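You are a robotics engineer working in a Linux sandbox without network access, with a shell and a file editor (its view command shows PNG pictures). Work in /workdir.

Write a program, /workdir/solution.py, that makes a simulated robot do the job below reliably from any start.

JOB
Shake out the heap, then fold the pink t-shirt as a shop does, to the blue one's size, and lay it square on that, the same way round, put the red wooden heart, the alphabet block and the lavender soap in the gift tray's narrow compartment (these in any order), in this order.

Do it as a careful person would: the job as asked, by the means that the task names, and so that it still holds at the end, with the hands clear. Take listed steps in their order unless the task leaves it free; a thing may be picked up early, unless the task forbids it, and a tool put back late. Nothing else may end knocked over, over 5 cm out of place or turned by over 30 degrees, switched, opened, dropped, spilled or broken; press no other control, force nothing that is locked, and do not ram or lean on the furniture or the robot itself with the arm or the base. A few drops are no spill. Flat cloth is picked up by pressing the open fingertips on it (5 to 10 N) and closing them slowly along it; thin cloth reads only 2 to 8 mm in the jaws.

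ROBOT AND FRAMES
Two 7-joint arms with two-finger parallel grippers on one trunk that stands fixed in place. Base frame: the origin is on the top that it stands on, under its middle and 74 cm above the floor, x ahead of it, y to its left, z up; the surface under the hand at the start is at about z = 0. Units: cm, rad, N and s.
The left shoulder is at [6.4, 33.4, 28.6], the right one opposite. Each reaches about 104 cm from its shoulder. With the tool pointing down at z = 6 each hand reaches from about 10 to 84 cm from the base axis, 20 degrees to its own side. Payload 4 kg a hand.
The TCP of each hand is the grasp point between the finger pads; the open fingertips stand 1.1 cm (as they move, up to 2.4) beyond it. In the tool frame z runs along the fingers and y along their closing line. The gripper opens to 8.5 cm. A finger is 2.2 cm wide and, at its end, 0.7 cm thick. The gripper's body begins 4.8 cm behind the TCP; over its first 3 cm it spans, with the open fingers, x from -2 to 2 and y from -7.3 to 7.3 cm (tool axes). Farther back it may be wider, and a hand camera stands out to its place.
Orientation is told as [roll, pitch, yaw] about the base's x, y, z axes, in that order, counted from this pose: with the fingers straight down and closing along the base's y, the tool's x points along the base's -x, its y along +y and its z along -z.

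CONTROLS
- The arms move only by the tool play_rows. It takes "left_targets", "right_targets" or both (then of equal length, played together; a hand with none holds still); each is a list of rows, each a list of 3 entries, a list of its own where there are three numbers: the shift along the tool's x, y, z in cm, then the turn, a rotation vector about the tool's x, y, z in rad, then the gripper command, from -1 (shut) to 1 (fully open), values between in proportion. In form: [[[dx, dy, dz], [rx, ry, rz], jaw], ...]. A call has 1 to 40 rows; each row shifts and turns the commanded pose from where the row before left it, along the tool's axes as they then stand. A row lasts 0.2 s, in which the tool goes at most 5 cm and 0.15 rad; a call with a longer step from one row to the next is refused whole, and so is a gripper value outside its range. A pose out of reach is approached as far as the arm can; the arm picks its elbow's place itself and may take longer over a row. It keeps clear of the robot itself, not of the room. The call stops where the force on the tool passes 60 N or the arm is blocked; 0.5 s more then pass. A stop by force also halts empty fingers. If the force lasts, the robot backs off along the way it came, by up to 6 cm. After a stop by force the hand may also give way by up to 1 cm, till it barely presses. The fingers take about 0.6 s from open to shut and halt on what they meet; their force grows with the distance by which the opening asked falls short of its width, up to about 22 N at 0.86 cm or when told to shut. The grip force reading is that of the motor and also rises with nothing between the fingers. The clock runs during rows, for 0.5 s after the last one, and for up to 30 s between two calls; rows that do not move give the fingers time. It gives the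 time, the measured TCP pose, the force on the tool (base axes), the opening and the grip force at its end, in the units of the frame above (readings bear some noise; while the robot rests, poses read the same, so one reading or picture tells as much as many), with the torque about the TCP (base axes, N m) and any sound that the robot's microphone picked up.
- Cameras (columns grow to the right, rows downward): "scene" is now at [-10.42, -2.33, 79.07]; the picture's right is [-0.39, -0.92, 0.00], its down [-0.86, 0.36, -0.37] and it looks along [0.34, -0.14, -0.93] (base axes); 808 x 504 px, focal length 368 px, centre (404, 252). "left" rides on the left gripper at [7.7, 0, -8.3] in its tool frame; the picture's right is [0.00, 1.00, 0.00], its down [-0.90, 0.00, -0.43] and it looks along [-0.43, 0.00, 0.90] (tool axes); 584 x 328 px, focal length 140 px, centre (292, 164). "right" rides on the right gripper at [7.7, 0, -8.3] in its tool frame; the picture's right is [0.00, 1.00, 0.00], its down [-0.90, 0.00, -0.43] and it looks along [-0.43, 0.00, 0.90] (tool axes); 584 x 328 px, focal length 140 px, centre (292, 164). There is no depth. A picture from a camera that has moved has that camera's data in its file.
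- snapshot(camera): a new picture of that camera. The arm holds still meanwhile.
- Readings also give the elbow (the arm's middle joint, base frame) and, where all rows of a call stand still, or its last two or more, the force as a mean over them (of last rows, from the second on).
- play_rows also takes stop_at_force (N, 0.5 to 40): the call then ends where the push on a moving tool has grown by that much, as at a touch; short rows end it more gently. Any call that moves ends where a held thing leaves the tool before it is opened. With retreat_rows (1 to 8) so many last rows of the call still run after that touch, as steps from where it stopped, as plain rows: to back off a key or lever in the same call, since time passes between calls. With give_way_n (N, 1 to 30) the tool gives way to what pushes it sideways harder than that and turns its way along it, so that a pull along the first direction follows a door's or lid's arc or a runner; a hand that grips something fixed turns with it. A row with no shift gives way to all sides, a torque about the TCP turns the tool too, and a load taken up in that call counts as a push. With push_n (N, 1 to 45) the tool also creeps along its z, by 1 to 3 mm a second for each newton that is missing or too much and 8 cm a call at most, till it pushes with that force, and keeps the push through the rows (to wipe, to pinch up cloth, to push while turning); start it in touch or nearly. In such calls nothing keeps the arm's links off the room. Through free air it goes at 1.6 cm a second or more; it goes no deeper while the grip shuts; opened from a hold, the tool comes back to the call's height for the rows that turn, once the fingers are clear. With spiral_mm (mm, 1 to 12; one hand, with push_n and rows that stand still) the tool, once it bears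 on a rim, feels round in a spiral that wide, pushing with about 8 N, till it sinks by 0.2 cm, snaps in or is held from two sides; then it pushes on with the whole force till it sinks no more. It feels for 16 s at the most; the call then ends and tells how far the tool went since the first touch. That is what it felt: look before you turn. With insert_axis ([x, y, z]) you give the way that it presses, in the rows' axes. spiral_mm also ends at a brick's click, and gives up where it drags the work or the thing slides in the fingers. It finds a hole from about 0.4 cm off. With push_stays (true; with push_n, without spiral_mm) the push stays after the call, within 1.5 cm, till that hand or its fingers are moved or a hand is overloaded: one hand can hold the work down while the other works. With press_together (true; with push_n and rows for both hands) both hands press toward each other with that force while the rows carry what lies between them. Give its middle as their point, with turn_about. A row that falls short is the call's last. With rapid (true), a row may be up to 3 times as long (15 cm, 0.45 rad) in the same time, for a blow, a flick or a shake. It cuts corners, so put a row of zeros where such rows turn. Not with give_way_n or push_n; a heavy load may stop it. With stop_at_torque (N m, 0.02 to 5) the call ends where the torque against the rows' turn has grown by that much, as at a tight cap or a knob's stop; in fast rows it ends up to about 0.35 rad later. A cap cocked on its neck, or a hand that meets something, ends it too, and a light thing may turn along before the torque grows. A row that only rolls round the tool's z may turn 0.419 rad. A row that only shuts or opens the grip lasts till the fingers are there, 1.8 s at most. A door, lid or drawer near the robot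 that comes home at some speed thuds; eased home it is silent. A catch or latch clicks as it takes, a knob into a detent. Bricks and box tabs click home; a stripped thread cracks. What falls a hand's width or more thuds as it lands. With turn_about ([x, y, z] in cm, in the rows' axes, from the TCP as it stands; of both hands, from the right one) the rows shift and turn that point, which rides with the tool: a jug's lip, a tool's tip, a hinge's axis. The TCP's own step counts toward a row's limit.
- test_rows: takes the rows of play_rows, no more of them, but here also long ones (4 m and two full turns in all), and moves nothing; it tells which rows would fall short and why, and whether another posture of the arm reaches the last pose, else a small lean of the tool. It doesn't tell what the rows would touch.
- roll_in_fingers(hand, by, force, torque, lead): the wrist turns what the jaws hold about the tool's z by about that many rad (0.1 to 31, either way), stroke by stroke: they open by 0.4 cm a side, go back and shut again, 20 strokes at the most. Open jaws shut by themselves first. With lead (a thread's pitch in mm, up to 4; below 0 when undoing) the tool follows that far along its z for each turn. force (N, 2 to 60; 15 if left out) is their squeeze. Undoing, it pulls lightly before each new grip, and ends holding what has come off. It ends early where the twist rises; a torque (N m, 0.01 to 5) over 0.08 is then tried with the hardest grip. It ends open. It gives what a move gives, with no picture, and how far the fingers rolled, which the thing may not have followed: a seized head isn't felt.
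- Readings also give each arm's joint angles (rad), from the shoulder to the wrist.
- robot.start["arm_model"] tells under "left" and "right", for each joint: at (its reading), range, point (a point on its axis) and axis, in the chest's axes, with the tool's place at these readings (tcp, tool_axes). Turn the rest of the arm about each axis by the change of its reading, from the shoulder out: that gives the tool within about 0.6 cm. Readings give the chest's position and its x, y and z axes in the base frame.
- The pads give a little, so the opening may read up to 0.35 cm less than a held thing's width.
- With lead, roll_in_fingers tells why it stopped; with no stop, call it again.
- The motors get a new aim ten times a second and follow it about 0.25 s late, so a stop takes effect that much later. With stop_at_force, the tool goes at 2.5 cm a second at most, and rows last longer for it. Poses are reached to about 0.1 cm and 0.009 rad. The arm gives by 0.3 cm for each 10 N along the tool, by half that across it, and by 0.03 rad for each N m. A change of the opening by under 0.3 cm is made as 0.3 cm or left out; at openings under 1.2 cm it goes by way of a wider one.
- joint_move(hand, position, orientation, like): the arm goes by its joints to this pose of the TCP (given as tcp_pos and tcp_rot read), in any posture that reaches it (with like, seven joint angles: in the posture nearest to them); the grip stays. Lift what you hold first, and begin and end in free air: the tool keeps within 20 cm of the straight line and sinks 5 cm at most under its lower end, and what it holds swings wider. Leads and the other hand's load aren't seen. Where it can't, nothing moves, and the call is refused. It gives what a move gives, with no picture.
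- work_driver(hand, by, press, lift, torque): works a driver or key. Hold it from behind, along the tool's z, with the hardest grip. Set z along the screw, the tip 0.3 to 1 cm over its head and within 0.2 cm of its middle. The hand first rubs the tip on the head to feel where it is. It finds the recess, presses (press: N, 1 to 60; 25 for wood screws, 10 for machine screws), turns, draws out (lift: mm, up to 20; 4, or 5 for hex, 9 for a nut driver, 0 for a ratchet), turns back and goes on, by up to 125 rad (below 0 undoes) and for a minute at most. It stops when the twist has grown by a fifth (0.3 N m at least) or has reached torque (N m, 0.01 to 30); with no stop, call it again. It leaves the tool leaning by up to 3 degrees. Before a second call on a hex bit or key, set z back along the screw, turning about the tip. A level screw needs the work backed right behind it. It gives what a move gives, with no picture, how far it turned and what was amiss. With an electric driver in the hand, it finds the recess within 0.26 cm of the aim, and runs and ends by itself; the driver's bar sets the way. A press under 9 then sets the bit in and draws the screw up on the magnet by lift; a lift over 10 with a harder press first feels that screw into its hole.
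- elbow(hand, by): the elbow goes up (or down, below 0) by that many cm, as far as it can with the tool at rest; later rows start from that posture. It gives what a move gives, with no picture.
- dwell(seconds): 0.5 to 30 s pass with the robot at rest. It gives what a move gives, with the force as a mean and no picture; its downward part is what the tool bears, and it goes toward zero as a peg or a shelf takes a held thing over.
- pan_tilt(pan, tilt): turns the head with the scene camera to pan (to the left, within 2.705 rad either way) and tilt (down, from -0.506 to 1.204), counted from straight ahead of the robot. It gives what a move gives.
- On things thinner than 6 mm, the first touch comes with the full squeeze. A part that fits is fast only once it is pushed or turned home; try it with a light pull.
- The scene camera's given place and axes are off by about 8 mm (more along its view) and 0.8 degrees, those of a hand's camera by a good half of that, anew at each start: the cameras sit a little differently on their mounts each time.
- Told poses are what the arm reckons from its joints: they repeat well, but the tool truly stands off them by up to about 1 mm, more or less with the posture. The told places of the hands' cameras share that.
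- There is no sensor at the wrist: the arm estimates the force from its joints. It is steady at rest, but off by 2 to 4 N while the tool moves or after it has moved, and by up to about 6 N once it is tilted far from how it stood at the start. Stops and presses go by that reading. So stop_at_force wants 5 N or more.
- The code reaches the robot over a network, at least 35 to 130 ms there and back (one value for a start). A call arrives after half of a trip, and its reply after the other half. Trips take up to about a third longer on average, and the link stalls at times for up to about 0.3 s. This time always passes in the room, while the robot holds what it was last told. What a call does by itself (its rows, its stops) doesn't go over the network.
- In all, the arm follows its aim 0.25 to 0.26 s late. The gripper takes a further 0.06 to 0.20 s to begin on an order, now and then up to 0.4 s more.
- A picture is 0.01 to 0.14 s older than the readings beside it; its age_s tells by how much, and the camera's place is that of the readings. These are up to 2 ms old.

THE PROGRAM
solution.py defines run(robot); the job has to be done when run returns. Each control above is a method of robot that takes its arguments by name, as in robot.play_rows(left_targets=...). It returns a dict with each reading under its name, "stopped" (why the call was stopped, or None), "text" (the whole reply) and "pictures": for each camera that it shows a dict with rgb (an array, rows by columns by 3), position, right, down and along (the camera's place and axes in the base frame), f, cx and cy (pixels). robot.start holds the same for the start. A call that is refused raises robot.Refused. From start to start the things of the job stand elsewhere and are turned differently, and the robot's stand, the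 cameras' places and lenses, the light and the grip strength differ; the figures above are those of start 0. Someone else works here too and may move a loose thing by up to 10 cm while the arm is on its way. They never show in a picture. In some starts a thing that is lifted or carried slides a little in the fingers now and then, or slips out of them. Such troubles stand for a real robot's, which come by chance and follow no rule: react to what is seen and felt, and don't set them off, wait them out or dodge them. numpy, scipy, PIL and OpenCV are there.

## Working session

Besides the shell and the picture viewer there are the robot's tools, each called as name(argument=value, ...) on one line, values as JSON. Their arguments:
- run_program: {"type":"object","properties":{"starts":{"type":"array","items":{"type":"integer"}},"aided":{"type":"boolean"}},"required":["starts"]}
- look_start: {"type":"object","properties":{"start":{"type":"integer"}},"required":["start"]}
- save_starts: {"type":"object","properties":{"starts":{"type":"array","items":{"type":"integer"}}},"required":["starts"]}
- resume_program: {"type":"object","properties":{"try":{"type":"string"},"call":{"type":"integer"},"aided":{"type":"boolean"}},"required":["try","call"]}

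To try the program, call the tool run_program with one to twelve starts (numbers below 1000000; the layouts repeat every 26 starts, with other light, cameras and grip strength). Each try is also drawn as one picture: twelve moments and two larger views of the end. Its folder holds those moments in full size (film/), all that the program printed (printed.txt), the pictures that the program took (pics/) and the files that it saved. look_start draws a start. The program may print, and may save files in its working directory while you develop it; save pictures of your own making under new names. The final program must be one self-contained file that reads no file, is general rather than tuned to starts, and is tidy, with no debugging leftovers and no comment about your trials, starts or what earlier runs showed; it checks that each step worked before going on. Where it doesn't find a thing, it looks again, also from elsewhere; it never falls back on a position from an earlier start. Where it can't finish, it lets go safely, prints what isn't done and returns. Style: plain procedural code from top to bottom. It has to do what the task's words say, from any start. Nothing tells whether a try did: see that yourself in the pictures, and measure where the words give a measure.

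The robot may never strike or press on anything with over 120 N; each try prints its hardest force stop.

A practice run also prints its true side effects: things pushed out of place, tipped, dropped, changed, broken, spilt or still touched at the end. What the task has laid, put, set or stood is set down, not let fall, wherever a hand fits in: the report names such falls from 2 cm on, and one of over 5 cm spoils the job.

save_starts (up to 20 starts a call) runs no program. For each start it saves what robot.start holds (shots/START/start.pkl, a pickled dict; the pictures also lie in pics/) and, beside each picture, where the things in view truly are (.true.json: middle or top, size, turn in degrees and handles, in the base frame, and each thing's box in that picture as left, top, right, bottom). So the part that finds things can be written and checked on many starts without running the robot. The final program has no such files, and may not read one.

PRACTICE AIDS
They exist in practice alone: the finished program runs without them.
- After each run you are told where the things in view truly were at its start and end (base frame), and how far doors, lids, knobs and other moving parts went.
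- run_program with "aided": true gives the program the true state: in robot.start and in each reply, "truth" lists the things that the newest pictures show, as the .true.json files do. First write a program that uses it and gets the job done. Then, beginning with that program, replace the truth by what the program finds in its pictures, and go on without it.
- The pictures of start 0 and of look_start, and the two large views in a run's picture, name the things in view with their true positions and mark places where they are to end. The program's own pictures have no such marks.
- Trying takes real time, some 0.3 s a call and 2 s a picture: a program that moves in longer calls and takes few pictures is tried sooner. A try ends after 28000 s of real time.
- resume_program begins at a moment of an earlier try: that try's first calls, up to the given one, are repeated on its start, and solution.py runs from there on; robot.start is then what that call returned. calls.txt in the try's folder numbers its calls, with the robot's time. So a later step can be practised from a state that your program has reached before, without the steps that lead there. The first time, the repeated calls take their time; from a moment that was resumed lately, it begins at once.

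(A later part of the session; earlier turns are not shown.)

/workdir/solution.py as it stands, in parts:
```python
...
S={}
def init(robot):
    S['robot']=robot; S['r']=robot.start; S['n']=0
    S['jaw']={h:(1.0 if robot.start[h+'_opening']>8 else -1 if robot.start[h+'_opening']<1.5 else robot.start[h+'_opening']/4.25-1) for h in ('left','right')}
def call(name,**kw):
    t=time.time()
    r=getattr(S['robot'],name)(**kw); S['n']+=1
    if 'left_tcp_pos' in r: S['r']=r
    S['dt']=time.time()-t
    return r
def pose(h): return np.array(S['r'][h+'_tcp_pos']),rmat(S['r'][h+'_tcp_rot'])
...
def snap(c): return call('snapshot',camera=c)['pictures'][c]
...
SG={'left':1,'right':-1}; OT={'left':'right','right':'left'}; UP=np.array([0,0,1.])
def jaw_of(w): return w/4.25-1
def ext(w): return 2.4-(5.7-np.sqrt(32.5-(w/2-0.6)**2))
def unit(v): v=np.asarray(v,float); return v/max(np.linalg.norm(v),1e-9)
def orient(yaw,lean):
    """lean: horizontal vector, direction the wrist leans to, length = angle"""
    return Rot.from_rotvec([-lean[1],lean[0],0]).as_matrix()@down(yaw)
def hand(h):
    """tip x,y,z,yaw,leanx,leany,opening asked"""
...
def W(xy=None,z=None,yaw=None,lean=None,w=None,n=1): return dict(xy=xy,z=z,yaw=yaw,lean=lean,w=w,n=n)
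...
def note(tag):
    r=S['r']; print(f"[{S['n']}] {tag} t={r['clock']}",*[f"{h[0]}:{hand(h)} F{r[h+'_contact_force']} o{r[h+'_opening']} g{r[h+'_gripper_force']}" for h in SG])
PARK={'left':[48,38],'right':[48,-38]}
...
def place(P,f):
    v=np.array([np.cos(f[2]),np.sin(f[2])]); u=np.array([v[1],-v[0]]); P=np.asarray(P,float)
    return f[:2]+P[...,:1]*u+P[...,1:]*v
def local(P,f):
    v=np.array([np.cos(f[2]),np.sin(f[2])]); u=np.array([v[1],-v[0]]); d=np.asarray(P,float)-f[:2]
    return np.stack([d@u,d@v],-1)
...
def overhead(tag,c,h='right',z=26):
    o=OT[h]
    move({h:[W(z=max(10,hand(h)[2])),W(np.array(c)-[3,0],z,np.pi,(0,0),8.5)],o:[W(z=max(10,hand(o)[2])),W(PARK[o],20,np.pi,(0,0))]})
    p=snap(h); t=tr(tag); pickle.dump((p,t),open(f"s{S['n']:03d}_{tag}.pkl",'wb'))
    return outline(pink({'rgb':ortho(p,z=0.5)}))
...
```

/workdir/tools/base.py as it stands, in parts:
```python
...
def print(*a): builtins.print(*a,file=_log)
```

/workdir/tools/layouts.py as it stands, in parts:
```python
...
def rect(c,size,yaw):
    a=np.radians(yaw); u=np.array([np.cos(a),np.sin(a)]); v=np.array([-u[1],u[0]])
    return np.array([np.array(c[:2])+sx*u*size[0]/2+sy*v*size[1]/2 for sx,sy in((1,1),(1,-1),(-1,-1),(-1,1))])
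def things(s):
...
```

```bash
cd /workdir; cat tools/mv.py tools/layouts.py tools/mont.py tools/states.py tools/st.py
```

```text
np.set_printoptions(precision=1,suppress=True,linewidth=200)
SG={'left':1,'right':-1}; OT={'left':'right','right':'left'}
REST=np.array([0,.4,0,1.6,0,1.1,0]); DN=down(np.pi)
def jmove(h,p,R,rest=None):
    p=np.array(p,float)
    if rest is None:
        w=p-31*R[:,2]; az=np.arctan2(w[1]-33*SG[h],w[0]-6); rest=REST.copy(); rest[0]=-SG[h]*az
    q,e,_=ik(S['model'][h],p,R,rest,rest)
    return call('joint_move',hand=h,position=list(map(float,p)),orientation=rpy_of(R).tolist(),like=q.tolist())
def tr(tag):
    t=truth()
    if t: print('   T',tag,t['own_corners'],'neck',t['neck'],'open',t['lies_open'],'top',t['top_z']); S['t']=t
    return S.get('t')
def side(h,az=0.,dip=0.45):
    s=SG[h]; return tool([np.sin(az)*np.cos(dip),-s*np.cos(az)*np.cos(dip),-np.sin(dip)],[0,0,1])
def shake(hs,n=2,amp=10):
    play({h:[(pose(h)[0]-[0,0,amp],None,None),(pose(h)[0],None,None)]*n for h in hs},step=14,rapid=True); show('shake')
def jaw_of(w): return w/4.25-1
def ext(w): return 2.4-(5.7-np.sqrt(32.5-(w/2-0.6)**2))
def closing(d,h=None):
    """tool down, closing along d, camera as far from the robot as may be"""
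    a=np.arctan2(d[1],d[0])+np.pi/2
    return down((a-np.pi/2)%np.pi+np.pi/2)
PARK={'left':[48,38,22],'right':[48,-38,22]}
def pinch(T,w=4.,z=0.,force=7):
    """T: hand->(xy,R)"""
    play({h:[([p[0],p[1],max(12,pose(h)[0][2])],R,jaw_of(w)),([p[0],p[1],z+ext(w)+3],None,None),([p[0],p[1],z+ext(w)+0.1],None,None,2)] for h,(p,R) in T.items()}); show('down')
    call('play_rows',push_n=force,**{h+'_targets':[[[0,0,0],[0,0,0],j] for j in [jaw_of(w)]*3+list(np.linspace(jaw_of(w),-1,6))+[-1]] for h in T}); show('pinched')
    for h in T: S['jaw'][h]=-1
import json,numpy as np,cv2,pickle
def rect(c,size,yaw):
    a=np.radians(yaw); u=np.array([np.cos(a),np.sin(a)]); v=np.array([-u[1],u[0]])
    return np.array([np.array(c[:2])+sx*u*size[0]/2+sy*v*size[1]/2 for sx,sy in((1,1),(1,-1),(-1,-1),(-1,1))])
def things(s):
    T={}
    for c in ['scene','left','right']:
        for t in json.load(open(f'shots/{s}/pics/000_{c}.true.json'))['things']: T[t['name']]=t
    k=T["gift tray's narrow compartment"]; a=np.radians(k['yaw']-90)
    T['tray']=dict(centre=np.array(k['top'][:2])+11.8*np.array([np.cos(a),np.sin(a)]),size=[23,32],yaw=k['yaw'])
    if 'small green board' not in T: T['small green board']=dict(centre=T['alphabet block']['centre'],size=[10,26],yaw=T['red wooden heart']['yaw'])
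    return T
import sys,cv2,numpy as np,glob,os
# usage: mont.py out cols scale files...
out,cols,sc=sys.argv[1],int(sys.argv[2]),float(sys.argv[3]); fs=sys.argv[4:]
ims=[]
for f in fs:
    crop=None
    if '@' in f: f,c=f.split('@'); crop=list(map(int,c.split(',')))
    im=cv2.imread(f)
    if crop: im=im[crop[1]:crop[3],crop[0]:crop[2]]
    im=cv2.resize(im,None,fx=sc,fy=sc,interpolation=cv2.INTER_CUBIC if sc>1 else cv2.INTER_AREA)
    p=f.split('/'); lab=(p[-3] if p[-2] in('pics','film') else p[-2] if len(p)>1 else '')+' '+p[-1][:-4]
    cv2.putText(im,lab,(4,14),0,0.45,(0,0,0),3);cv2.putText(im,lab,(4,14),0,0.45,(0,255,255),1); ims.append(im)
H=max(i.shape[0] for i in ims);W=max(i.shape[1] for i in ims)
rows=(len(ims)+cols-1)//cols
M=np.zeros((rows*H,cols*W,3),np.uint8)
for k,i in enumerate(ims): M[k//cols*H:k//cols*H+i.shape[0],k%cols*W:k%cols*W+i.shape[1]]=i
cv2.imwrite(out,M); print(M.shape)
exec(open('tools/base.py').read()); exec(open('tools/vis.py').read())
import glob
# usage: states.py run res [tags]
run=sys.argv[1]; res=float(sys.argv[2]); rows=[]
for d in sorted(glob.glob(f'runs/{run}_start*'),key=lambda s:int(s.split('start')[1])):
    row=[]
    for f in sorted(glob.glob(d+'/s*.pkl')):
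        if len(sys.argv)>3 and not any(a in f.split('/')[-1] for a in sys.argv[3:]): continue
        p,t=pickle.load(open(f,'rb'))[:2]
        o=ortho(p,8,58,-20,32,res,0.7)[:,:,::-1].copy()
        if t:
            for q,c in zip(t['own_corners']+[t['neck']],[(0,255,0)]*2+[(255,0,0)]*2+[(0,255,255)]): cv2.circle(o,(int((32-q[1])*res),int((58-q[0])*res)),3,c,1)
        cv2.putText(o,d.split('start')[1]+' '+f.split('/')[-1][:-4]+(' %.2f'%t['lies_open'] if t else ''),(2,12),0,0.4,(255,255,255),1); row.append(o)
    if row: rows.append(row)
if max(map(len,rows))<=2: a=sum(rows,[]); n=int(1900//a[0].shape[1]); rows=[a[i:i+n] for i in range(0,len(a),n)]
n=max(map(len,rows)); M=np.vstack([np.hstack(r+[r[0]*0]*(n-len(r))) for r in rows]); cv2.imwrite('out/m.png',M); print(M.shape)
exec(open('tools/base.py').read()); exec(open('tools/vis.py').read())
import glob
# usage: st.py res x0 x1 y0 y1 files
res=float(sys.argv[1]); x0,x1,y0,y1=map(float,sys.argv[2:6]); ims=[]
for f in sys.argv[6:]:
    p,t=pickle.load(open(f,'rb'))[:2]
    o=ortho(p,x0,x1,y0,y1,res,0.7)[:,:,::-1].copy()
    for x in range(int(x0//5+1)*5,int(x1),5):
        for y in range(int(y0//5+1)*5,int(y1),5): cv2.circle(o,(int((y1-y)*res),int((x1-x)*res)),1,(0,0,0),-1)
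    cv2.putText(o,f.split('/')[-2]+' '+f.split('/')[-1][:-4],(2,12),0,0.4,(255,255,255),1); ims.append(o)
n=min(len(ims),int(1900//ims[0].shape[1])); rows=[ims[i:i+n] for i in range(0,len(ims),n)]
M=np.vstack([np.hstack(r+[r[0]*0]*(n-len(r))) for r in rows]); cv2.imwrite('out/m.png',M); print(M.shape)
```

View /workdir/start0/pics/000_scene.png

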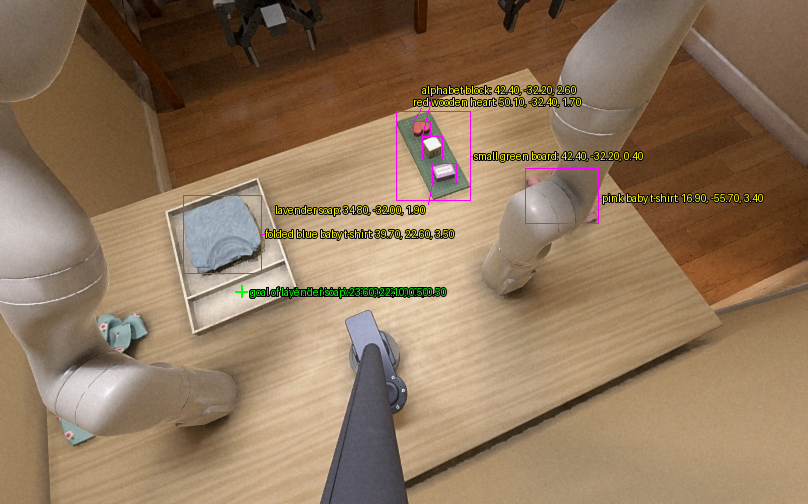

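```bash
cd /workdir; cat shots/20/pics/000_scene.true.json | head -c 5000; echo; ls runs/009_start20 runs/009_start20/pics runs/008_start20; cat runs/009_start20/log.txt | cut -c1-260
```

```text
{"time_s": 0.0, "things": [{"name": "pink baby t-shirt", "centre": [36.3, 6.5, 3.0], "corners": [[41.9, -0.9, 0.2], [40.2, 14.1, 2.8], [33.6, 13.3, 1.6], [31.7, -2.3, 1.0]], "top_z": 9.7, "own_corners": [[37.8, 3.7, 0.1], [31.5, 1.2, 0.2], [28.6, 3.1, 0.1], [42.5, 11.8, 0.2]], "lies_open": 0.22, "neck": [32.7, 5.3, 3.4], "box": [323, 178, 389, 231]}, {"name": "red wooden heart", "centre": [35.6, -23.2, 1.7], "size": [4.7, 4.0, 1.8], "yaw": 96.0, "tilt": 0, "foot_top_z": [0.8, 2.6], "box": [451, 186, 468, 201]}, {"name": "gift tray's narrow compartment", "top": [24.4, 42.2, 0.5], "size": [22.0, 7.4], "yaw": 102.0}, {"name": "alphabet block", "centre": [27.9, -24.1, 2.6], "size": [3.6, 3.6, 3.6], "yaw": 102.0, "tilt": 0, "foot_top_z": [0.8, 4.4], "box": [458, 205, 477, 225]}, {"name": "lavender soap", "centre": [20.3, -24.9, 1.9], "size": [5.0, 3.6, 2.2], "yaw": 91.0, "tilt": 0, "foot_top_z": [0.8, 3.0], "box": [465, 232, 487, 249]}, {"name": "small green board", "centre": [27.9, -24.1, 0.4], "size": [10.0, 26.0, 0.8], "yaw": 96.0, "tilt": 0, "foot_top_z": [0.0, 0.8], "box": [436, 177, 499, 265]}]}
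runs/008_start20:
calls.txt
film
film.png
log.txt
pics
printed.txt
s002_flat.pkl
s009_f1.pkl
s016_f2.pkl
solution.py

runs/009_start20:
calls.txt
end.pkl
film
film.png
log.txt
pics
printed.txt
s002_f2.pkl
s009_f3.pkl
solution.py

runs/009_start20/pics:
098_right.json
098_right.png
100_right.json
100_right.png
105_scene.json
105_scene.png
108_right.json
108_right.png
114_scene.json
114_scene.png
115_left.json
115_left.png
117_scene.json
117_scene.png
119_scene.json
119_scene.png
122_left.json
122_left.png
124_left.json
124_left.png
   T f2 [[23.0, 9.5, 2.1], [21.9, 5.7, 1.2], [44.6, 8.3, 1.7], [42.6, 0.2, 1.4]] neck [50.7, 3.4, 0.2] open 0.48 top 3.5
strip [35.2  5.3 -0.1] [ -7.8 -16.7] [ 7.8 16.7]
[3] down t=205.5 l:[50.6  9.1  0.3  4.6 -0.   0.   4. ] F[-2.0, -0.1, 5.1] o4.12 g1.6 r:[49.  -3.   0.2  1.4  0.  -0.   4. ] F[-0.5, -1.7, 7.5] o4.08 g0.8
[4] pinched t=209.1 l:[50.6  9.   0.5  4.6 -0.   0.   0. ] F[0.6, 0.2, 6.0] o0.32 g21.5 r:[49.  -2.9  0.4  1.4 -0.  -0.   0. ] F[-0.6, 0.5, 6.8] o0.4 g21.9
SHORT left 10.9 [26.8 12.6  9.3  4.6 -0.3  0.   0. ] [19.9 13.8  1.   4.6 -0.5  0.1  0. ] [1.524, 0.225, 0.527, 2.531, 0.618, 0.25, -3.032]
SHORT right 8.7 [22.4  0.6  8.3  1.4 -0.4  0.1  0. ] [17.8  1.6  1.   1.4 -0.5  0.1  0. ] [1.976, 0.548, 0.737, 2.135, 0.014, 0.543, -3.058]
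[5] folded t=212.7 l:[26.8 12.6  9.3  4.6 -0.3  0.   0. ] F[-0.6, -1.9, -0.4] o0.28 g22.1 r:[22.4  0.6  8.3  1.4 -0.4  0.1  0. ] F[0.2, 0.7, 0.7] o0.36 g21.5
SHORT left 5.9 [26.7 12.6  9.1  4.6 -0.3  0.   1.8] [23.8 13.   4.   4.6 -0.3  0.   1.8] [1.532, 0.237, 0.525, 2.529, 0.618, 0.251, -3.042]
SHORT right 3.5 [21.3  0.8  6.9  1.4 -0.4  0.1  1.8] [19.4  1.1  4.   1.4 -0.4  0.1  1.8] [2.014, 0.597, 0.757, 2.147, -0.061, 0.511, -3.023]
   T f3 [[23.7, 9.8, 1.0], [23.1, 5.5, 1.0], [23.8, 10.0, 1.6], [29.7, 5.3, 0.5]] neck [21.1, 7.6, 3.0] open 0.24 top 5.8
packet [27.   6.4 -0.2] [-8.8 -8.6] [8.8 8.6]
[11] down t=226.3 l:[33.9  5.2  0.5  4.5  0.   0.   5. ] F[-0.8, -1.0, 5.9] o5.04 g0.9 r:[ 48.2 -38.   20.    3.1  -0.    0.    8.5] F[-0.2, 0.2, 0.7] o8.53 g0.0
[12] pinched t=234.5 l:[33.8  5.2  0.8  4.5  0.   0.   0. ] F[-2.0, 1.1, 6.5] o0.72 g9.3 r:[ 48.2 -38.   20.    3.1  -0.    0.    8.5] F[-0.2, 0.3, 0.7] o8.53 g0.1
[13] up t=237.0 l:[20.1  7.6 25.6  4.5  0.   0.   0. ] F[-0.2, 0.3, -0.9] o0.6 g7.5 r:[ 48.2 -38.   20.    3.1  -0.    0.    8.5] F[-0.1, 0.4, 0.7] o8.53 g0.1
[18] laid t=244.1 l:[47.2 47.6  5.3  4.9  0.3  0.1  0. ] F[-1.8, 0.5, 2.1] o0.64 g7.5 r:[ 48.2 -38.   20.    3.1  -0.    0.    8.5] F[-0.3, 0.3, 0.6] o8.53 g0.0
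   T end [[31.9, 48.8, 5.4], [35.3, 39.4, 6.7], [35.9, 47.1, 7.8], [43.2, 45.4, 5.5]] neck [36.4, 44.1, 8.0] open 0.24 top 10.7
SHORT left 6.2 [36.2 25.2 11.4  4.4  0.  -0.6  8.5] [36.  20.   8.   4.7  0.  -0.8  8.5] [3.06, -1.127, 1.726, 1.981, 1.058, 1.878, -3.06]
wall 140.60632181167603
```

```bash
cd /workdir; python tools/mont.py out/m.png 3 1.0 runs/009_start20/pics/{098_right,108_right,115_left,122_left,124_left}.png runs/009_start20/pics/114_scene.png@100,20,684,348
```

```text
(656, 1752, 3)
```

View /workdir/out/m.png

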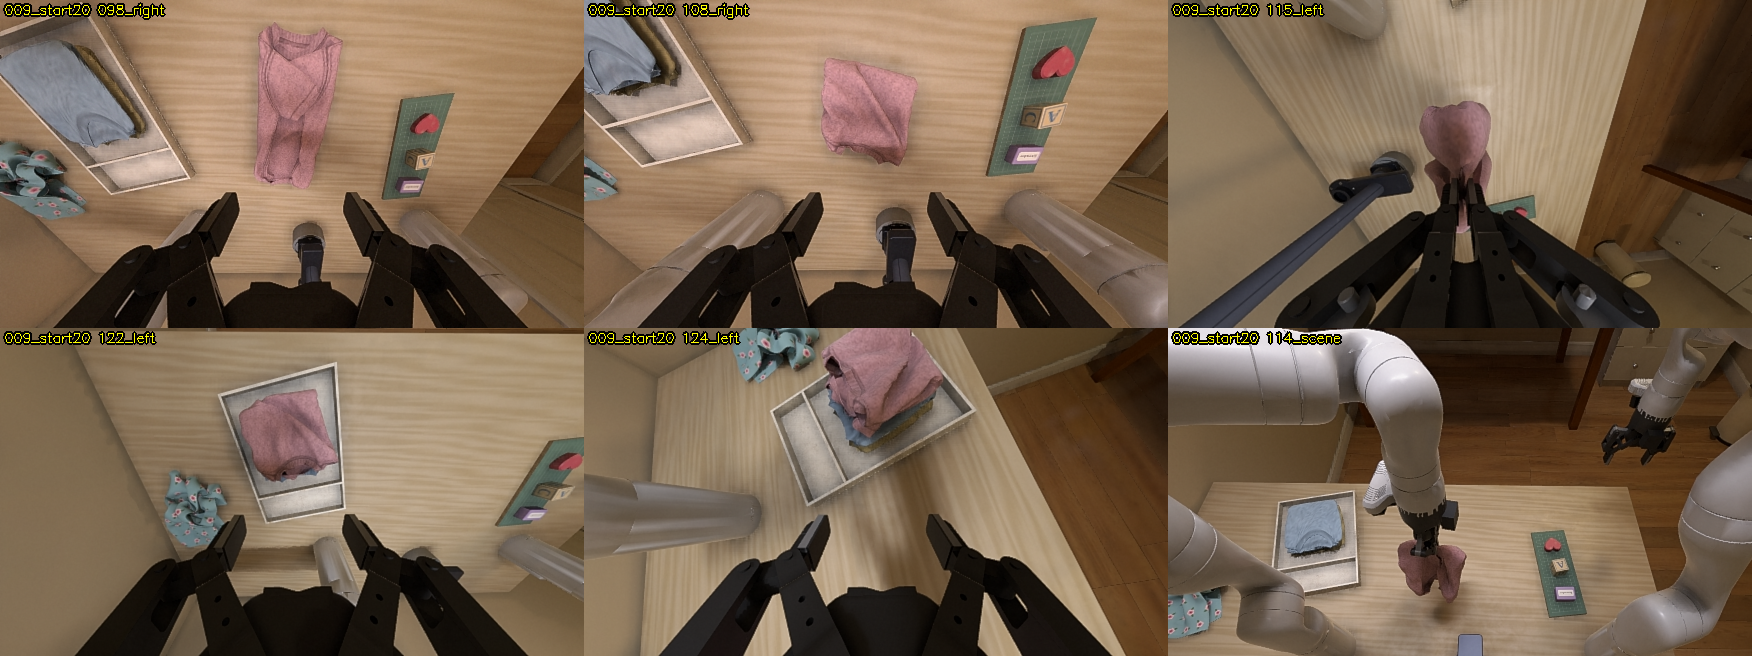

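```bash
cd /workdir; cat > /tmp/a.py <<'E'
exec(open('tools/layouts.py').read())
M=[]
for s in range(26):
    T=things(s); k=T["gift tray's narrow compartment"]; a=np.radians(k['yaw']-90); v=np.array([np.cos(a),np.sin(a)]); u=np.array([v[1],-v[0]])
    b=np.array(k['top'][:2])+16.1*v
    fr=b+v*8+u*6.5; nr=b-v*8+u*6.5
    d=lambda p:np.linalg.norm(np.r_[p,5.5]-[6,-33,28.6])
    tr=rect(T['tray']['centre'],[23,32],k['yaw']); B=T['small green board']; br=rect(B['centre'],[10,26],B['yaw'])
    h=T.get('pink baby t-shirt',{}).get('centre')
    print(s,'blue',b.round(0),round(np.degrees(a)),'dfar %.0f dnear %.0f'%(d(fr),d(nr)),'tray ymin %.0f'%tr[:,1].min(),'board',B['centre'][:2],B['yaw'],'ymax %.0f'%br[:,1].max(),'heap',h)
    im=np.full((62*3,165*3,3),255,np.uint8); f=lambda P:np.int32(np.c_[(90-P[:,1])*3,(60-P[:,0])*3])
    cv2.fillPoly(im,[f(tr)],(200,150,100)); cv2.fillPoly(im,[f(br)],(60,140,60))
    if h: cv2.circle(im,tuple(f(np.array([h[:2]]))[0]),24,(180,160,255),-1)
    for p in ([6,33],[6,-33],[3,0]): cv2.circle(im,tuple(f(np.array([p]))[0]),15,(90,90,90),-1)
    cv2.line(im,(0,16),(495,16),(0,0,0)); cv2.rectangle(im,(0,0),(494,185),(0,0,0)); cv2.putText(im,str(s),(4,180),0,.6,(0,0,0),1); M.append(im)
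M+=[M[0]*0]*2
cv2.imwrite('out/m.png',np.vstack([np.hstack(M[i:i+4]) for i in range(0,28,4)]))
E
python /tmp/a.py
```

```text
0 blue [40. 22.] 1 dfar 68 dnear 60 tray ymin 11 board [42.4, -32.2] 88.0 ymax -27 heap [16.9, -55.7, 3.4]
1 blue [34. 38.] 4 dfar 78 dnear 71 tray ymin 25 board [29.8, -18.4] 86.0 ymax -13 heap [29.6, 0.7, 3.4]
2 blue [43. 18.] 14 dfar 69 dnear 57 tray ymin 2 board [27.1, -36.6] -84.0 ymax -30 heap [28.6, -57.6, 3.4]
3 blue [39. 40.] 20 dfar 85 dnear 74 tray ymin 22 board [40.6, -21.1] -91.0 ymax -16 heap [30.0, -42.6, 3.4]
4 blue [43. 37.] -10 dfar 79 dnear 74 tray ymin 23 board [32.0, -25.6] -15.0 ymax -12 heap [18.7, -47.8, 3.4]
5 blue [37. 44.] 17 dfar 87 dnear 77 tray ymin 27 board [36.7, -20.3] -84.0 ymax -14 heap [36.3, 6.5, 3.0]
6 blue [39. 35.] 8 dfar 79 dnear 70 tray ymin 21 board [45.5, -33.4] -161.0 ymax -19 heap [16.3, -46.7, 3.4]
7 blue [37. 41.] 1 dfar 81 dnear 75 tray ymin 29 board [46.3, -20.9] -25.0 ymax -7 heap [36.3, 6.5, 3.0]
8 blue [43. 51.] -8 dfar 91 dnear 86 tray ymin 38 board [44.4, -8.5] 19.0 ymax 5 heap [19.3, -21.9, 3.4]
9 blue [41. 39.] -13 dfar 79 dnear 75 tray ymin 25 board [28.9, -13.6] 21.0 ymax 0 heap [29.9, -36.5, 3.4]
10 blue [38. 27.] -9 dfar 70 dnear 64 tray ymin 14 board [28.6, -23.8] 138.0 ymax -11 heap [28.3, -46.7, 3.4]
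11 blue [44. 37.] -5 dfar 81 dnear 75 tray ymin 25 board [44.8, -24.1] -33.0 ymax -10 heap [16.2, -46.0, 3.4]
12 blue [38. 41.] -10 dfar 80 dnear 76 tray ymin 27 board [28.5, -21.5] 100.0 ymax -14 heap [36.3, 6.5, 3.0]
13 blue [43. 18.] 7 dfar 69 dnear 58 tray ymin 4 board [38.4, -33.1] -162.0 ymax -19 heap [23.9, -51.8, 3.4]
14 blue [41. 55.] 22 dfar 99 dnear 87 tray ymin 36 board [26.9, -10.9] 98.0 ymax -4 heap [28.0, -30.2, 3.4]
15 blue [41. 58.] -6 dfar 96 dnear 92 tray ymin 45 board [36.9, 0.0] 89.0 ymax 5 heap [29.4, -29.3, 3.4]
16 blue [42. 26.] 8 dfar 74 dnear 63 tray ymin 12 board [40.7, -21.7] 55.0 ymax -10 heap [15.8, -45.4, 3.4]
17 blue [39. 38.] 17 dfar 83 dnear 72 tray ymin 21 board [34.2, -15.9] 120.0 ymax -5 heap [34.6, 5.7, 3.4]
18 blue [39. 51.] 18 dfar 94 dnear 84 tray ymin 34 board [37.9, -17.7] 86.0 ymax -12 heap [34.6, 10.7, 3.4]
19 blue [43. 38.] 7 dfar 83 dnear 74 tray ymin 24 board [40.3, -20.3] -67.0 ymax -11 heap [34.7, 5.4, 3.0]
20 blue [40. 46.] 12 dfar 89 dnear 79 tray ymin 30 board [27.9, -24.1] 96.0 ymax -18 heap [36.3, 6.5, 3.0]
21 blue [37. 19.] -5 dfar 64 dnear 57 tray ymin 7 board [36.4, -29.8] -126.0 ymax -18 heap [16.8, -55.9, 3.4]
22 blue [39. 27.] 16 dfar 74 dnear 63 tray ymin 11 board [48.0, -38.5] 0.0 ymax -26 heap [15.8, -57.4, 3.4]
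23 blue [40. 48.] 16 dfar 92 dnear 81 tray ymin 31 board [35.5, -20.0] 118.0 ymax -9 heap [36.4, 6.3, 3.4]
24 blue [39. 34.] 21 dfar 81 dnear 69 tray ymin 16 board [27.2, -26.6] 92.0 ymax -21 heap [36.3, 1.5, 3.0]
25 blue [37. 49.] 21 dfar 91 dnear 80 tray ymin 31 board [26.9, -18.0] -85.0 ymax -12 heap [29.7, 10.4, 3.0]
```

View /workdir/out/m.png

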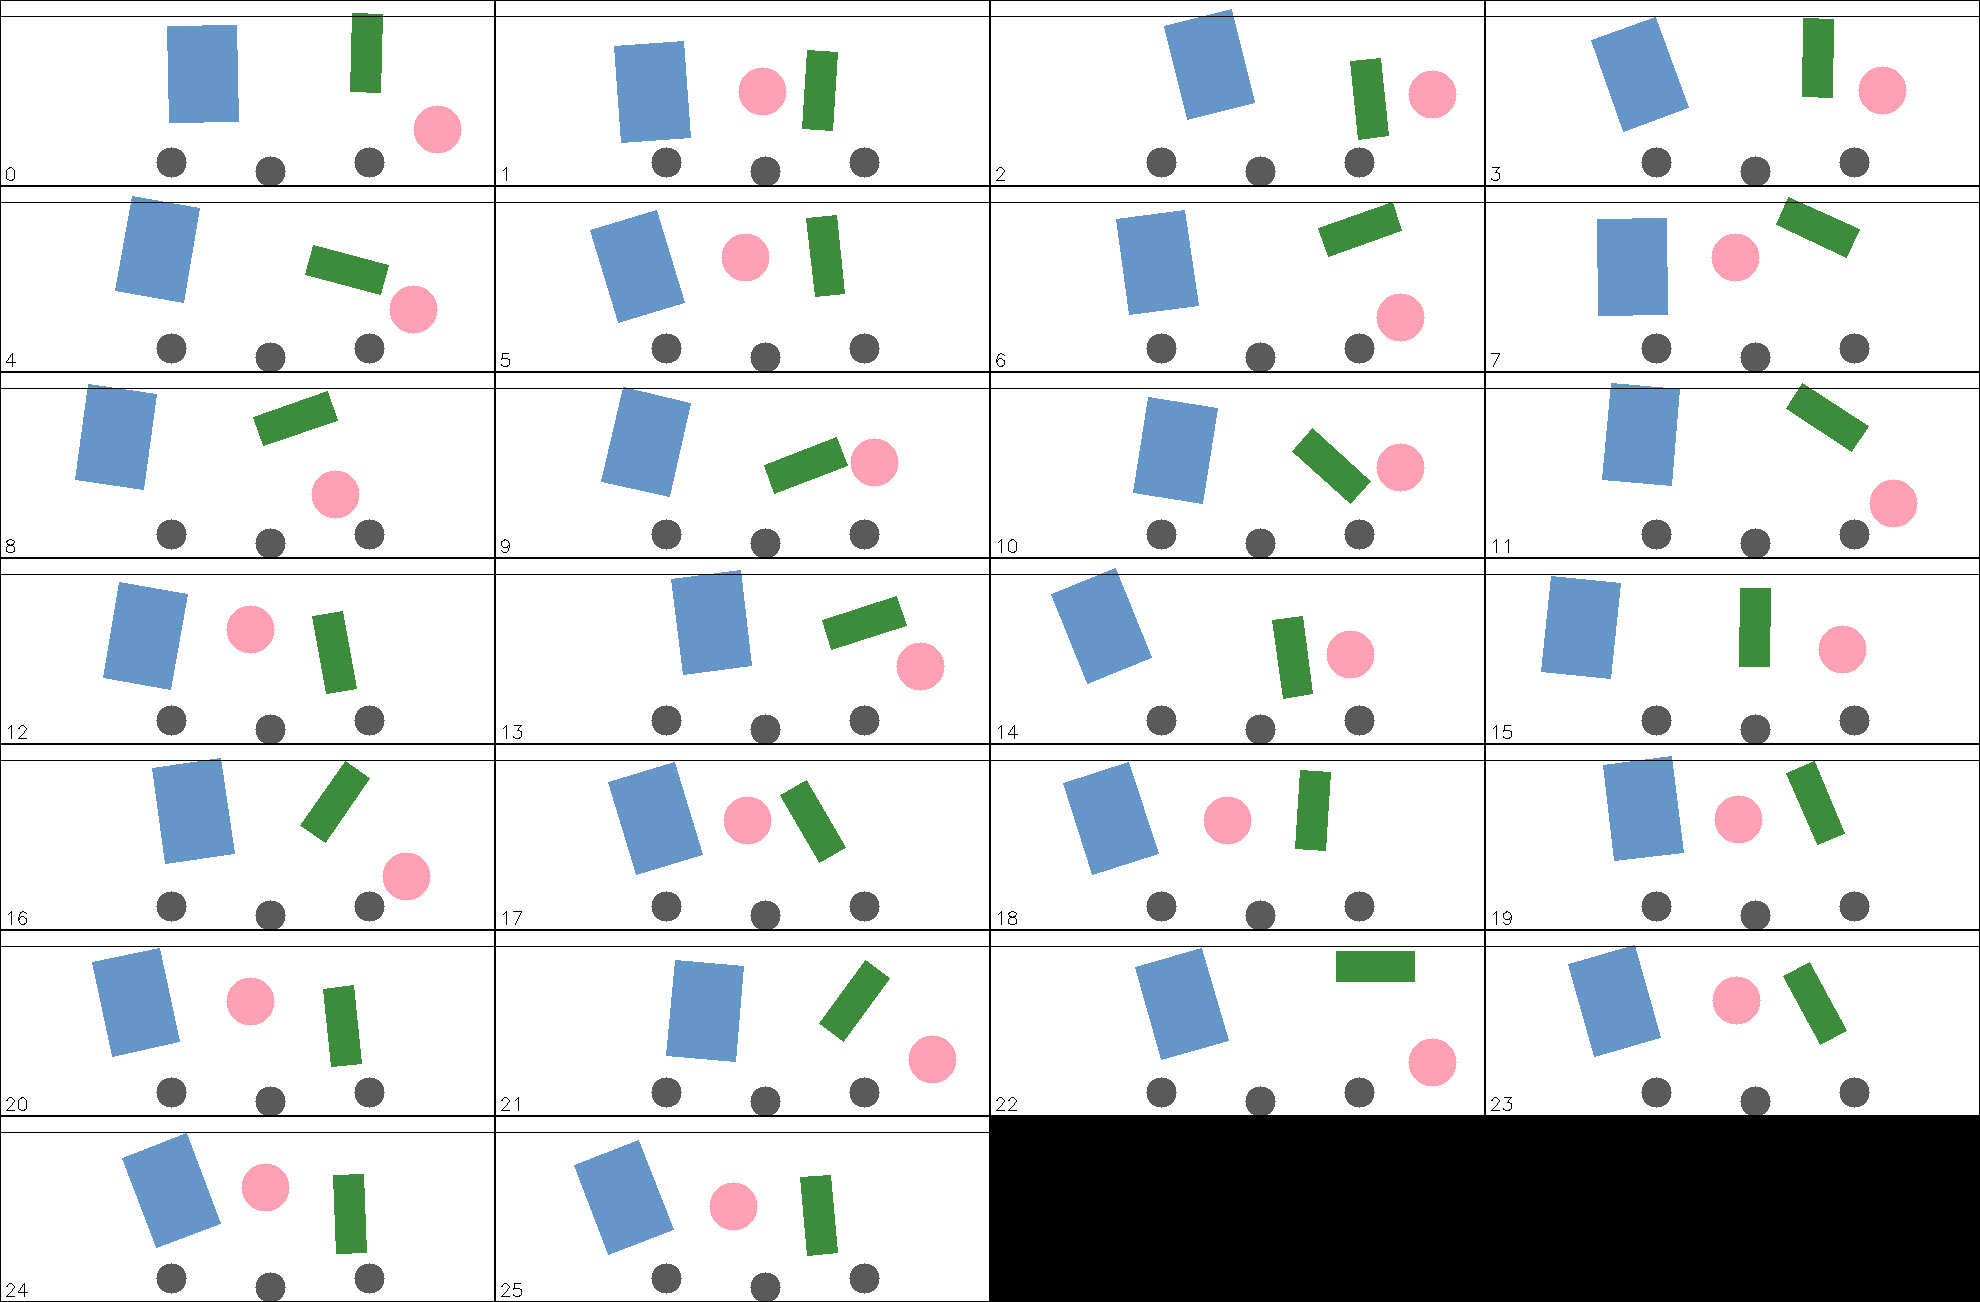

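```bash
cd /workdir; cat > tools/mv3.py <<'E'
def within_reach(h,tip,lean):
    a=np.linalg.norm(lean); d=np.r_[unit(lean)*np.sin(a),np.cos(a)]
    s=np.array([6,33*SG[h],28.6])-tip; L=np.linalg.norm(s); s=s/L
    lo,hi=[np.arccos(np.clip((L*L+33.35**2-D*D)/(2*L*33.35),-1,1)) for D in (27,71)]
    g=np.clip(np.arccos(np.clip(d@s,-1,1)),lo,hi); d=s*np.cos(g)+unit(d-s*(d@s))*np.sin(g)
    return unit(d[:2])*np.arccos(np.clip(d[2],-1,1))
def tcp_pose(h,q,fix=True):
    R=orient(q[3],within_reach(h,q[:3],q[4:6]) if fix else q[4:6]); return q[:3]-2.4*R[:,2],R
def plan(paths,step,turn):
    seq={h:[hand(h)] for h in paths}
    for gs in zip(*paths.values()):
        k=1; tg={}
        for h,g in zip(paths,gs):
            a=seq[h][-1]; b=a.copy()
            for key,sl in (('xy',slice(0,2)),('z',2),('yaw',3),('lean',slice(4,6)),('w',6)):
                if g[key] is not None: b[sl]=g[key]
            (p,Ra),(q,Rb)=tcp_pose(h,a),tcp_pose(h,b)
            ang=max(np.linalg.norm(b[3:6]-a[3:6]),Rot.from_matrix(Ra.T@Rb).magnitude())
            k=max(k,g['n'],int(np.ceil(np.linalg.norm(q-p)/step)),int(np.ceil(ang/turn))); tg[h]=(a,b)
        for h,(a,b) in tg.items(): seq[h]+=[a+(b-a)*(j+1)/k for j in range(k)]
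    return seq
def rows_of(seq,start,step,turn):
    rows={h:[] for h in seq}; at=dict(start)
    for qs in zip(*seq.values()):
        tg={h:tcp_pose(h,q) for h,q in zip(seq,qs)}
        rv={h:Rot.from_matrix(at[h][1].T@tg[h][1]).as_rotvec() for h in seq}
        k=int(np.ceil(max(max(np.linalg.norm(rv[h])/(turn*1.06),np.linalg.norm(tg[h][0]-at[h][0])/(step*1.06),.1) for h in seq)))
        for h,q in zip(seq,qs):
            for j in range(k):
                R=at[h][1]@Rot.from_rotvec(rv[h]*j/k).as_matrix()
                rows[h].append([(R.T@(tg[h][0]-at[h][0])/k).tolist(),(rv[h]/k).tolist(),float(np.clip(jaw_of(q[6]),-1,1))])
        at=tg
    return rows
def move(paths,step=4.5,turn=0.135,**kw):
    seq=plan(paths,step,turn)
    rows=rows_of({h:s[1:] for h,s in seq.items()},{h:pose(h) for h in seq},step,turn)
    for s in range(0,len(next(iter(rows.values()))),40):
        r=call('play_rows',**{h+'_targets':rows[h][s:s+40] for h in rows},**kw)
        for h in rows: S['jaw'][h]=rows[h][s:s+40][-1][2]
        if r['stopped']: print('STOPPED',r['stopped']); break
    for h in paths:
        e=np.linalg.norm(hand(h)[:3]-seq[h][-1][:3])
        if e>0.8: print('SHORT',h,round(e,1),hand(h),seq[h][-1],S['r'][h+'_joint angles'],r['text'][:200])
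    return r
def axes(a): v=np.array([np.cos(a),np.sin(a)]); return np.array([v[1],-v[0]]),v
def pinch(T,w=3.5,z=0.,force=7):
    """T: hand->(xy,yaw,lean)"""
    move({h:[W(z=max(9,hand(h)[2])),W(p,9,yaw,lean,w),W(z=z+2),W(z=z+ext(w)-2.4+0.1+np.linalg.norm(lean),n=2)] for h,(p,yaw,lean) in T.items()}); note('down')
    call('play_rows',push_n=force,**{h+'_targets':[[[0,0,0],[0,0,0],j] for j in [jaw_of(w)]*2+list(np.linspace(jaw_of(w),-1,5))+[-1]] for h in T})
    for h in T: S['jaw'][h]=-1
    note('pinched')
def turned(yaw,lean,rv):
    """yaw and lean after a further turn rv in the base frame"""
    R=Rot.from_rotvec(rv).as_matrix()@orient(yaw,lean); z=R[:,2]; l=-unit(z[:2])*np.arccos(np.clip(-z[2],-1,1))
    Rd=Rot.from_rotvec([l[1],-l[0],0]).as_matrix()@R; y=np.arctan2(Rd[1,0],Rd[0,0])+np.pi
    return yaw+(y-yaw+np.pi)%(2*np.pi)-np.pi,l
E
cat > tools/e7.py <<'E'
def strip_frame(C,a0):
    (cx,cy),(w,h),a=cv2.minAreaRect(C.astype(np.float32)); a=np.radians(a)
    a=a0+(a-a0+np.pi/4)%(np.pi/2)-np.pi/4; f=np.array([cx,cy,a]); L=local(C,f)
    return f,L
def pair(f,G,w):
    u,v=axes(f[2]); T={h:(place(G[h],f),1.5*np.pi+f[2],-SG[h]*u*0.22) for h in SG}
    pinch(T,w=w); return T
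def hem_fold(C,a0,length):
    f,L=strip_frame(C,a0); u,v=axes(f[2]); top=L[:,1].max(); print('strip',f,L.min(0),L.max(0))
    G={}
    for h in SG:
        x=-SG[h]*5.5; G[h]=np.array([x,L[abs(L[:,0]-x)<0.5,1].min()+1.0])
    T=pair(f,G,3.5); line=top-length; paths={}
    for h,g in G.items():
        r=line-g[1]; paths[h]=[]
        for a in np.linspace(0,np.pi,9)[1:]:
            y,l=turned(*T[h][1:],-np.r_[u,0]*0.6*a/np.pi)
            paths[h].append(W(place([g[0],line-r*np.cos(a)],f),1.8*a/np.pi+0.75*r*np.sin(a),y,l,n=2))
    move(paths); note('folded'); snap('scene')
    move({h:[W(w=1.8,n=2),W(n=2),W(hand(h)[:2]+v*3,4.5,n=3)] for h in G})
def carry_I(C,a0,blue,ab):
    f,L=strip_frame(C,a0); u,v=axes(f[2]); print('packet',f,L.min(0),L.max(0)); top=L[:,1].max()
    G={}
    for h in SG:
        x=-SG[h]*5.8; G[h]=np.array([x,L[abs(L[:,0]-x)<0.5,1].min()+1.2])
    T=pair(f,G,5); ln=top-np.mean([g[1] for g in G.values()]); ub,vb=axes(ab)
    move({h:[W(T[h][0]+v*a,z,n=2) for a,z in [(1,4),(4,10),(9,16),(13,26)]] for h in SG}); note('up'); snap('scene'); snap('left')
    def at(h,a,z,phi,n=3):
        y,l=turned(1.5*np.pi+ab,-SG[h]*ub*0.22,-np.r_[ub,0]*phi)
        return W(blue+ub*G[h][0]+vb*((ln+1.2)/2-1.2-a),4.5+z,y,l,n=n)
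    move({h:[at(h,ln+1,ln+6,0)] for h in SG},step=3); snap('scene')
    move({h:[at(h,a,z,l) for a,z,l in [(ln+1,ln-0.5,0),(ln*.75,ln*.75,.15),(ln*.45,ln*.5,.3),(ln*.2,ln*.25,.45),(0,1.2,.6)]] for h in SG}); note('laid'); snap('scene')
    move({h:[W(w=2.2,n=2),W(n=2),W(hand(h)[:2]+vb*2.5,8,n=3),W(z=16)] for h in SG})
def finish():
    move({'right':[W(PARK['right'],20,np.pi,(0,0))],'left':[W([36,45],24,np.pi,(0,0),8.5)]}); p=snap('left'); t=tr('end'); pickle.dump((p,t),open('end.pkl','wb')); snap('scene')
    move({'left':[W([42,25],9,np.pi*0.5,(0,-0.6),8.5)]}); snap('left')
def run(robot):
    init(robot); t0=time.time()
    r=call('test_rows',left_targets=[[[0,0,0],[0,0,0],0],[[0,-70,0],[0,0,0],0]],right_targets=[[[0,0,0],[0,0,0],0]]*2); print(r)
    r=call('test_rows',left_targets=[[[0,0,-3],[0,0,0],0]]); print(r)
    C=overhead('f2',[36,5],z=22); hem_fold(C,-0.1,17.3)
    C=overhead('f3',[42,5],z=18)
    carry_I(C,-0.1,np.array([40.1,45.8]),np.radians(13)); finish()
    print('wall',time.time()-t0)
E
cat tools/{base,vis,mv2,mv3,e7}.py > solution.py; python -c "import solution"
```

```text
(no output)
```

resume_program(try="008_start20", call=71, aided=true)

```text
start 20: the program ran to its end; ended at 272 s after 26 calls; force stops 0; side effects: none; picture: runs/010_start20/film.png
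truly, at the start (base frame, cm): pink baby t-shirt middle [36.3, 6.5, 3.0], its own corners (two of the hem, then the upper outer ends) [[37.8, 3.7, 0.1], [31.5, 1.2, 0.2], [28.6, 3.1, 0.1], [42.5, 11.8, 0.2]], the middle of its top edge [32.7, 5.3, 3.4], 22% lying open; red wooden heart middle [35.6, -23.2, 1.7], turned 96.0 degrees; gift tray's narrow compartment top [24.4, 42.2, 0.5], turned 102.0 degrees; alphabet block middle [27.9, -24.1, 2.6], turned 102.0 degrees; lavender soap middle [20.3, -24.9, 1.9], turned 91.0 degrees; small green board middle [27.9, -24.1, 0.4], turned 96.0 degrees
truly, at the end (base frame, cm): pink baby t-shirt middle [39.1, 41.9, 5.7], its own corners (two of the hem, then the upper outer ends) [[30.8, 46.1, 3.3], [45.9, 53.1, 4.7], [34.6, 41.7, 6.6], [26.3, 36.9, 2.6]], the middle of its top edge [35.3, 38.9, 4.7], 37% lying open; red wooden heart middle [35.6, -23.2, 1.7], turned 96.0 degrees; gift tray's narrow compartment top [24.4, 42.2, 0.5], turned 102.0 degrees; alphabet block middle [27.9, -24.1, 2.6], turned 102.0 degrees; lavender soap middle [20.3, -24.9, 1.9], turned 91.0 degrees; folded blue baby t-shirt middle [40.1, 45.8, 3.5], turned 103.0 degrees; folded yellow baby t-shirt middle [39.6, 45.2, 1.5], turned 103.0 degrees; white gift tray middle [35.9, 44.7, 1.3], turned 102.0 degrees; small green board middle [27.9, -24.1, 0.4], turned 96.0 degrees
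```

```bash
cd /workdir; cut -c1-700 runs/010_start20/log.txt; python tools/mont.py out/m.png 3 1.0 $(ls runs/010_start20/pics/*.png | tail -9 | sed 's/scene.png/scene.png@100,20,684,348/')
```

```text
{'stopped': None, 'text': 'left hand would fall short: row 2 (row 2: joint 4 at its end (1 is at the shoulder); short by 19.5 cm and 0.0 rad; no clear posture reaches the last pose from here)', 'left hand would fall short': 'row 2 (row 2: joint 4 at its end (1 is at the shoulder); short by 19.5 cm and 0.0 rad; no clear posture reaches the last pose from here)', 'truth': [{'name': 'pink baby t-shirt', 'centre': [36.0, 5.2, 0.9], 'corners': [[50.9, 9.9, 0.9], [21.8, 13.9, 0.7], [19.6, 1.1, 2.2], [49.8, -3.5, 0.9]], 'top_z': 3.5, 'own_corners': [[23.0, 9.5, 2.1], [21.9, 5.7, 1.2], [44.6, 8.3, 1.7], [42.6, 0.2, 1.4]], 'lies_open': 0.48, 'neck': [50.7, 3.4, 0.2]}, {'name': 'red wooden heart', 'ce
{'stopped': None, 'text': 'every row is in reach', 'every row is in reach': '', 'truth': [{'name': 'pink baby t-shirt', 'centre': [36.0, 5.2, 0.9], 'corners': [[50.9, 9.9, 0.9], [21.8, 13.9, 0.7], [19.6, 1.1, 2.2], [49.8, -3.5, 0.9]], 'top_z': 3.5, 'own_corners': [[23.0, 9.5, 2.1], [21.9, 5.7, 1.2], [44.6, 8.3, 1.7], [42.6, 0.2, 1.4]], 'lies_open': 0.48, 'neck': [50.7, 3.4, 0.2]}, {'name': 'red wooden heart', 'centre': [35.6, -23.2, 1.7], 'size': [4.7, 4.0, 1.8], 'yaw': 96.0, 'tilt': 0, 'foot_top_z': [0.8, 2.6]}, {'name': "gift tray's narrow compartment", 'top': [24.4, 42.2, 0.5], 'size': [22.0, 7.4], 'yaw': 102.0}, {'name': 'alphabet block', 'centre': [27.9, -24.1, 2.6], 'size': [3.6, 3.6, 
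   T f2 [[23.0, 9.5, 2.1], [21.9, 5.7, 1.2], [44.6, 8.3, 1.7], [42.6, 0.2, 1.4]] neck [50.7, 3.4, 0.2] open 0.48 top 3.5
strip [35.2  5.2 -0.1] [ -7.8 -16.7] [ 7.8 16.7]
[5] down t=205.5 l:[21.3 12.9  0.6  4.6  0.2  0.1  3.5] F[2.2, -0.3, 7.3] o3.64 g1.9 r:[18.8  2.1  0.4  4.6 -0.  -0.2  3.5] F[0.1, -1.2, 9.9] o3.6 g0.9
[6] pinched t=222.7 l:[21.2 12.9  0.7  4.6  0.2  0.1  0. ] F[1.2, 1.0, 7.1] o0.48 g3.6 r:[18.8  2.1  0.5  4.6 -0.  -0.2  0. ] F[-0.6, -0.8, 6.9] o0.0 g17.2
[7] folded t=226.5 l:[49.7  8.7  1.6  4.6  0.6  0.1  0. ] F[2.1, 1.4, 0.4] o0.2 g21.5 r:[48.6 -2.3  1.4  4.5  0.6 -0.3  0. ] F[1.3, -1.4, 1.5] o0.0 g17.6
   T f3 [[49.1, 5.0, 1.1], [39.8, 10.5, 4.5], [44.5, 8.7, 1.0], [41.5, 0.8, 1.4]] neck [50.1, 3.4, 0.2] open 0.26 top 5.5
packet [41.9  4.9 -0.2] [-8.1 -9.3] [8.1 9.3]
[12] down t=236.7 l:[35.5 12.   0.4  4.5  0.   0.2  5. ] F[-0.1, -0.6, 9.6] o5.24 g3.4 r:[33.6  0.5  0.4  4.5 -0.  -0.2  5. ] F[1.8, -1.6, 11.1] o5.12 g2.2
[13] pinched t=249.3 l:[35.1 12.1  0.2  4.5  0.   0.2  0. ] F[-1.2, 1.2, 8.5] o0.4 g3.0 r:[33.4  0.4  0.8  4.5 -0.  -0.2  0. ] F[0.6, 0.6, 7.3] o0.52 g5.7
[14] up t=251.7 l:[48.   9.7 25.8  4.5  0.   0.2  0. ] F[-1.0, -0.3, -1.2] o0.36 g2.0 r:[46.3 -2.  25.8  4.5 -0.  -0.2  0. ] F[0.2, 1.0, -0.3] o0.48 g4.6
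[19] laid t=259.7 l:[46.4 53.2  5.6  5.   0.5  0.4  0. ] F[1.1, 0.2, -0.3] o0.24 g21.8 r:[49.1 42.   5.7  4.9  0.1 -0.7  0. ] F[-1.4, 1.0, 1.7] o0.48 g5.4
   T end [[30.8, 46.1, 3.3], [45.9, 53.1, 4.7], [34.6, 41.7, 6.6], [26.3, 36.9, 2.6]] neck [35.3, 38.9, 4.7] open 0.37 top 8.9
wall 215.73385500907898
(984, 1752, 3)
```

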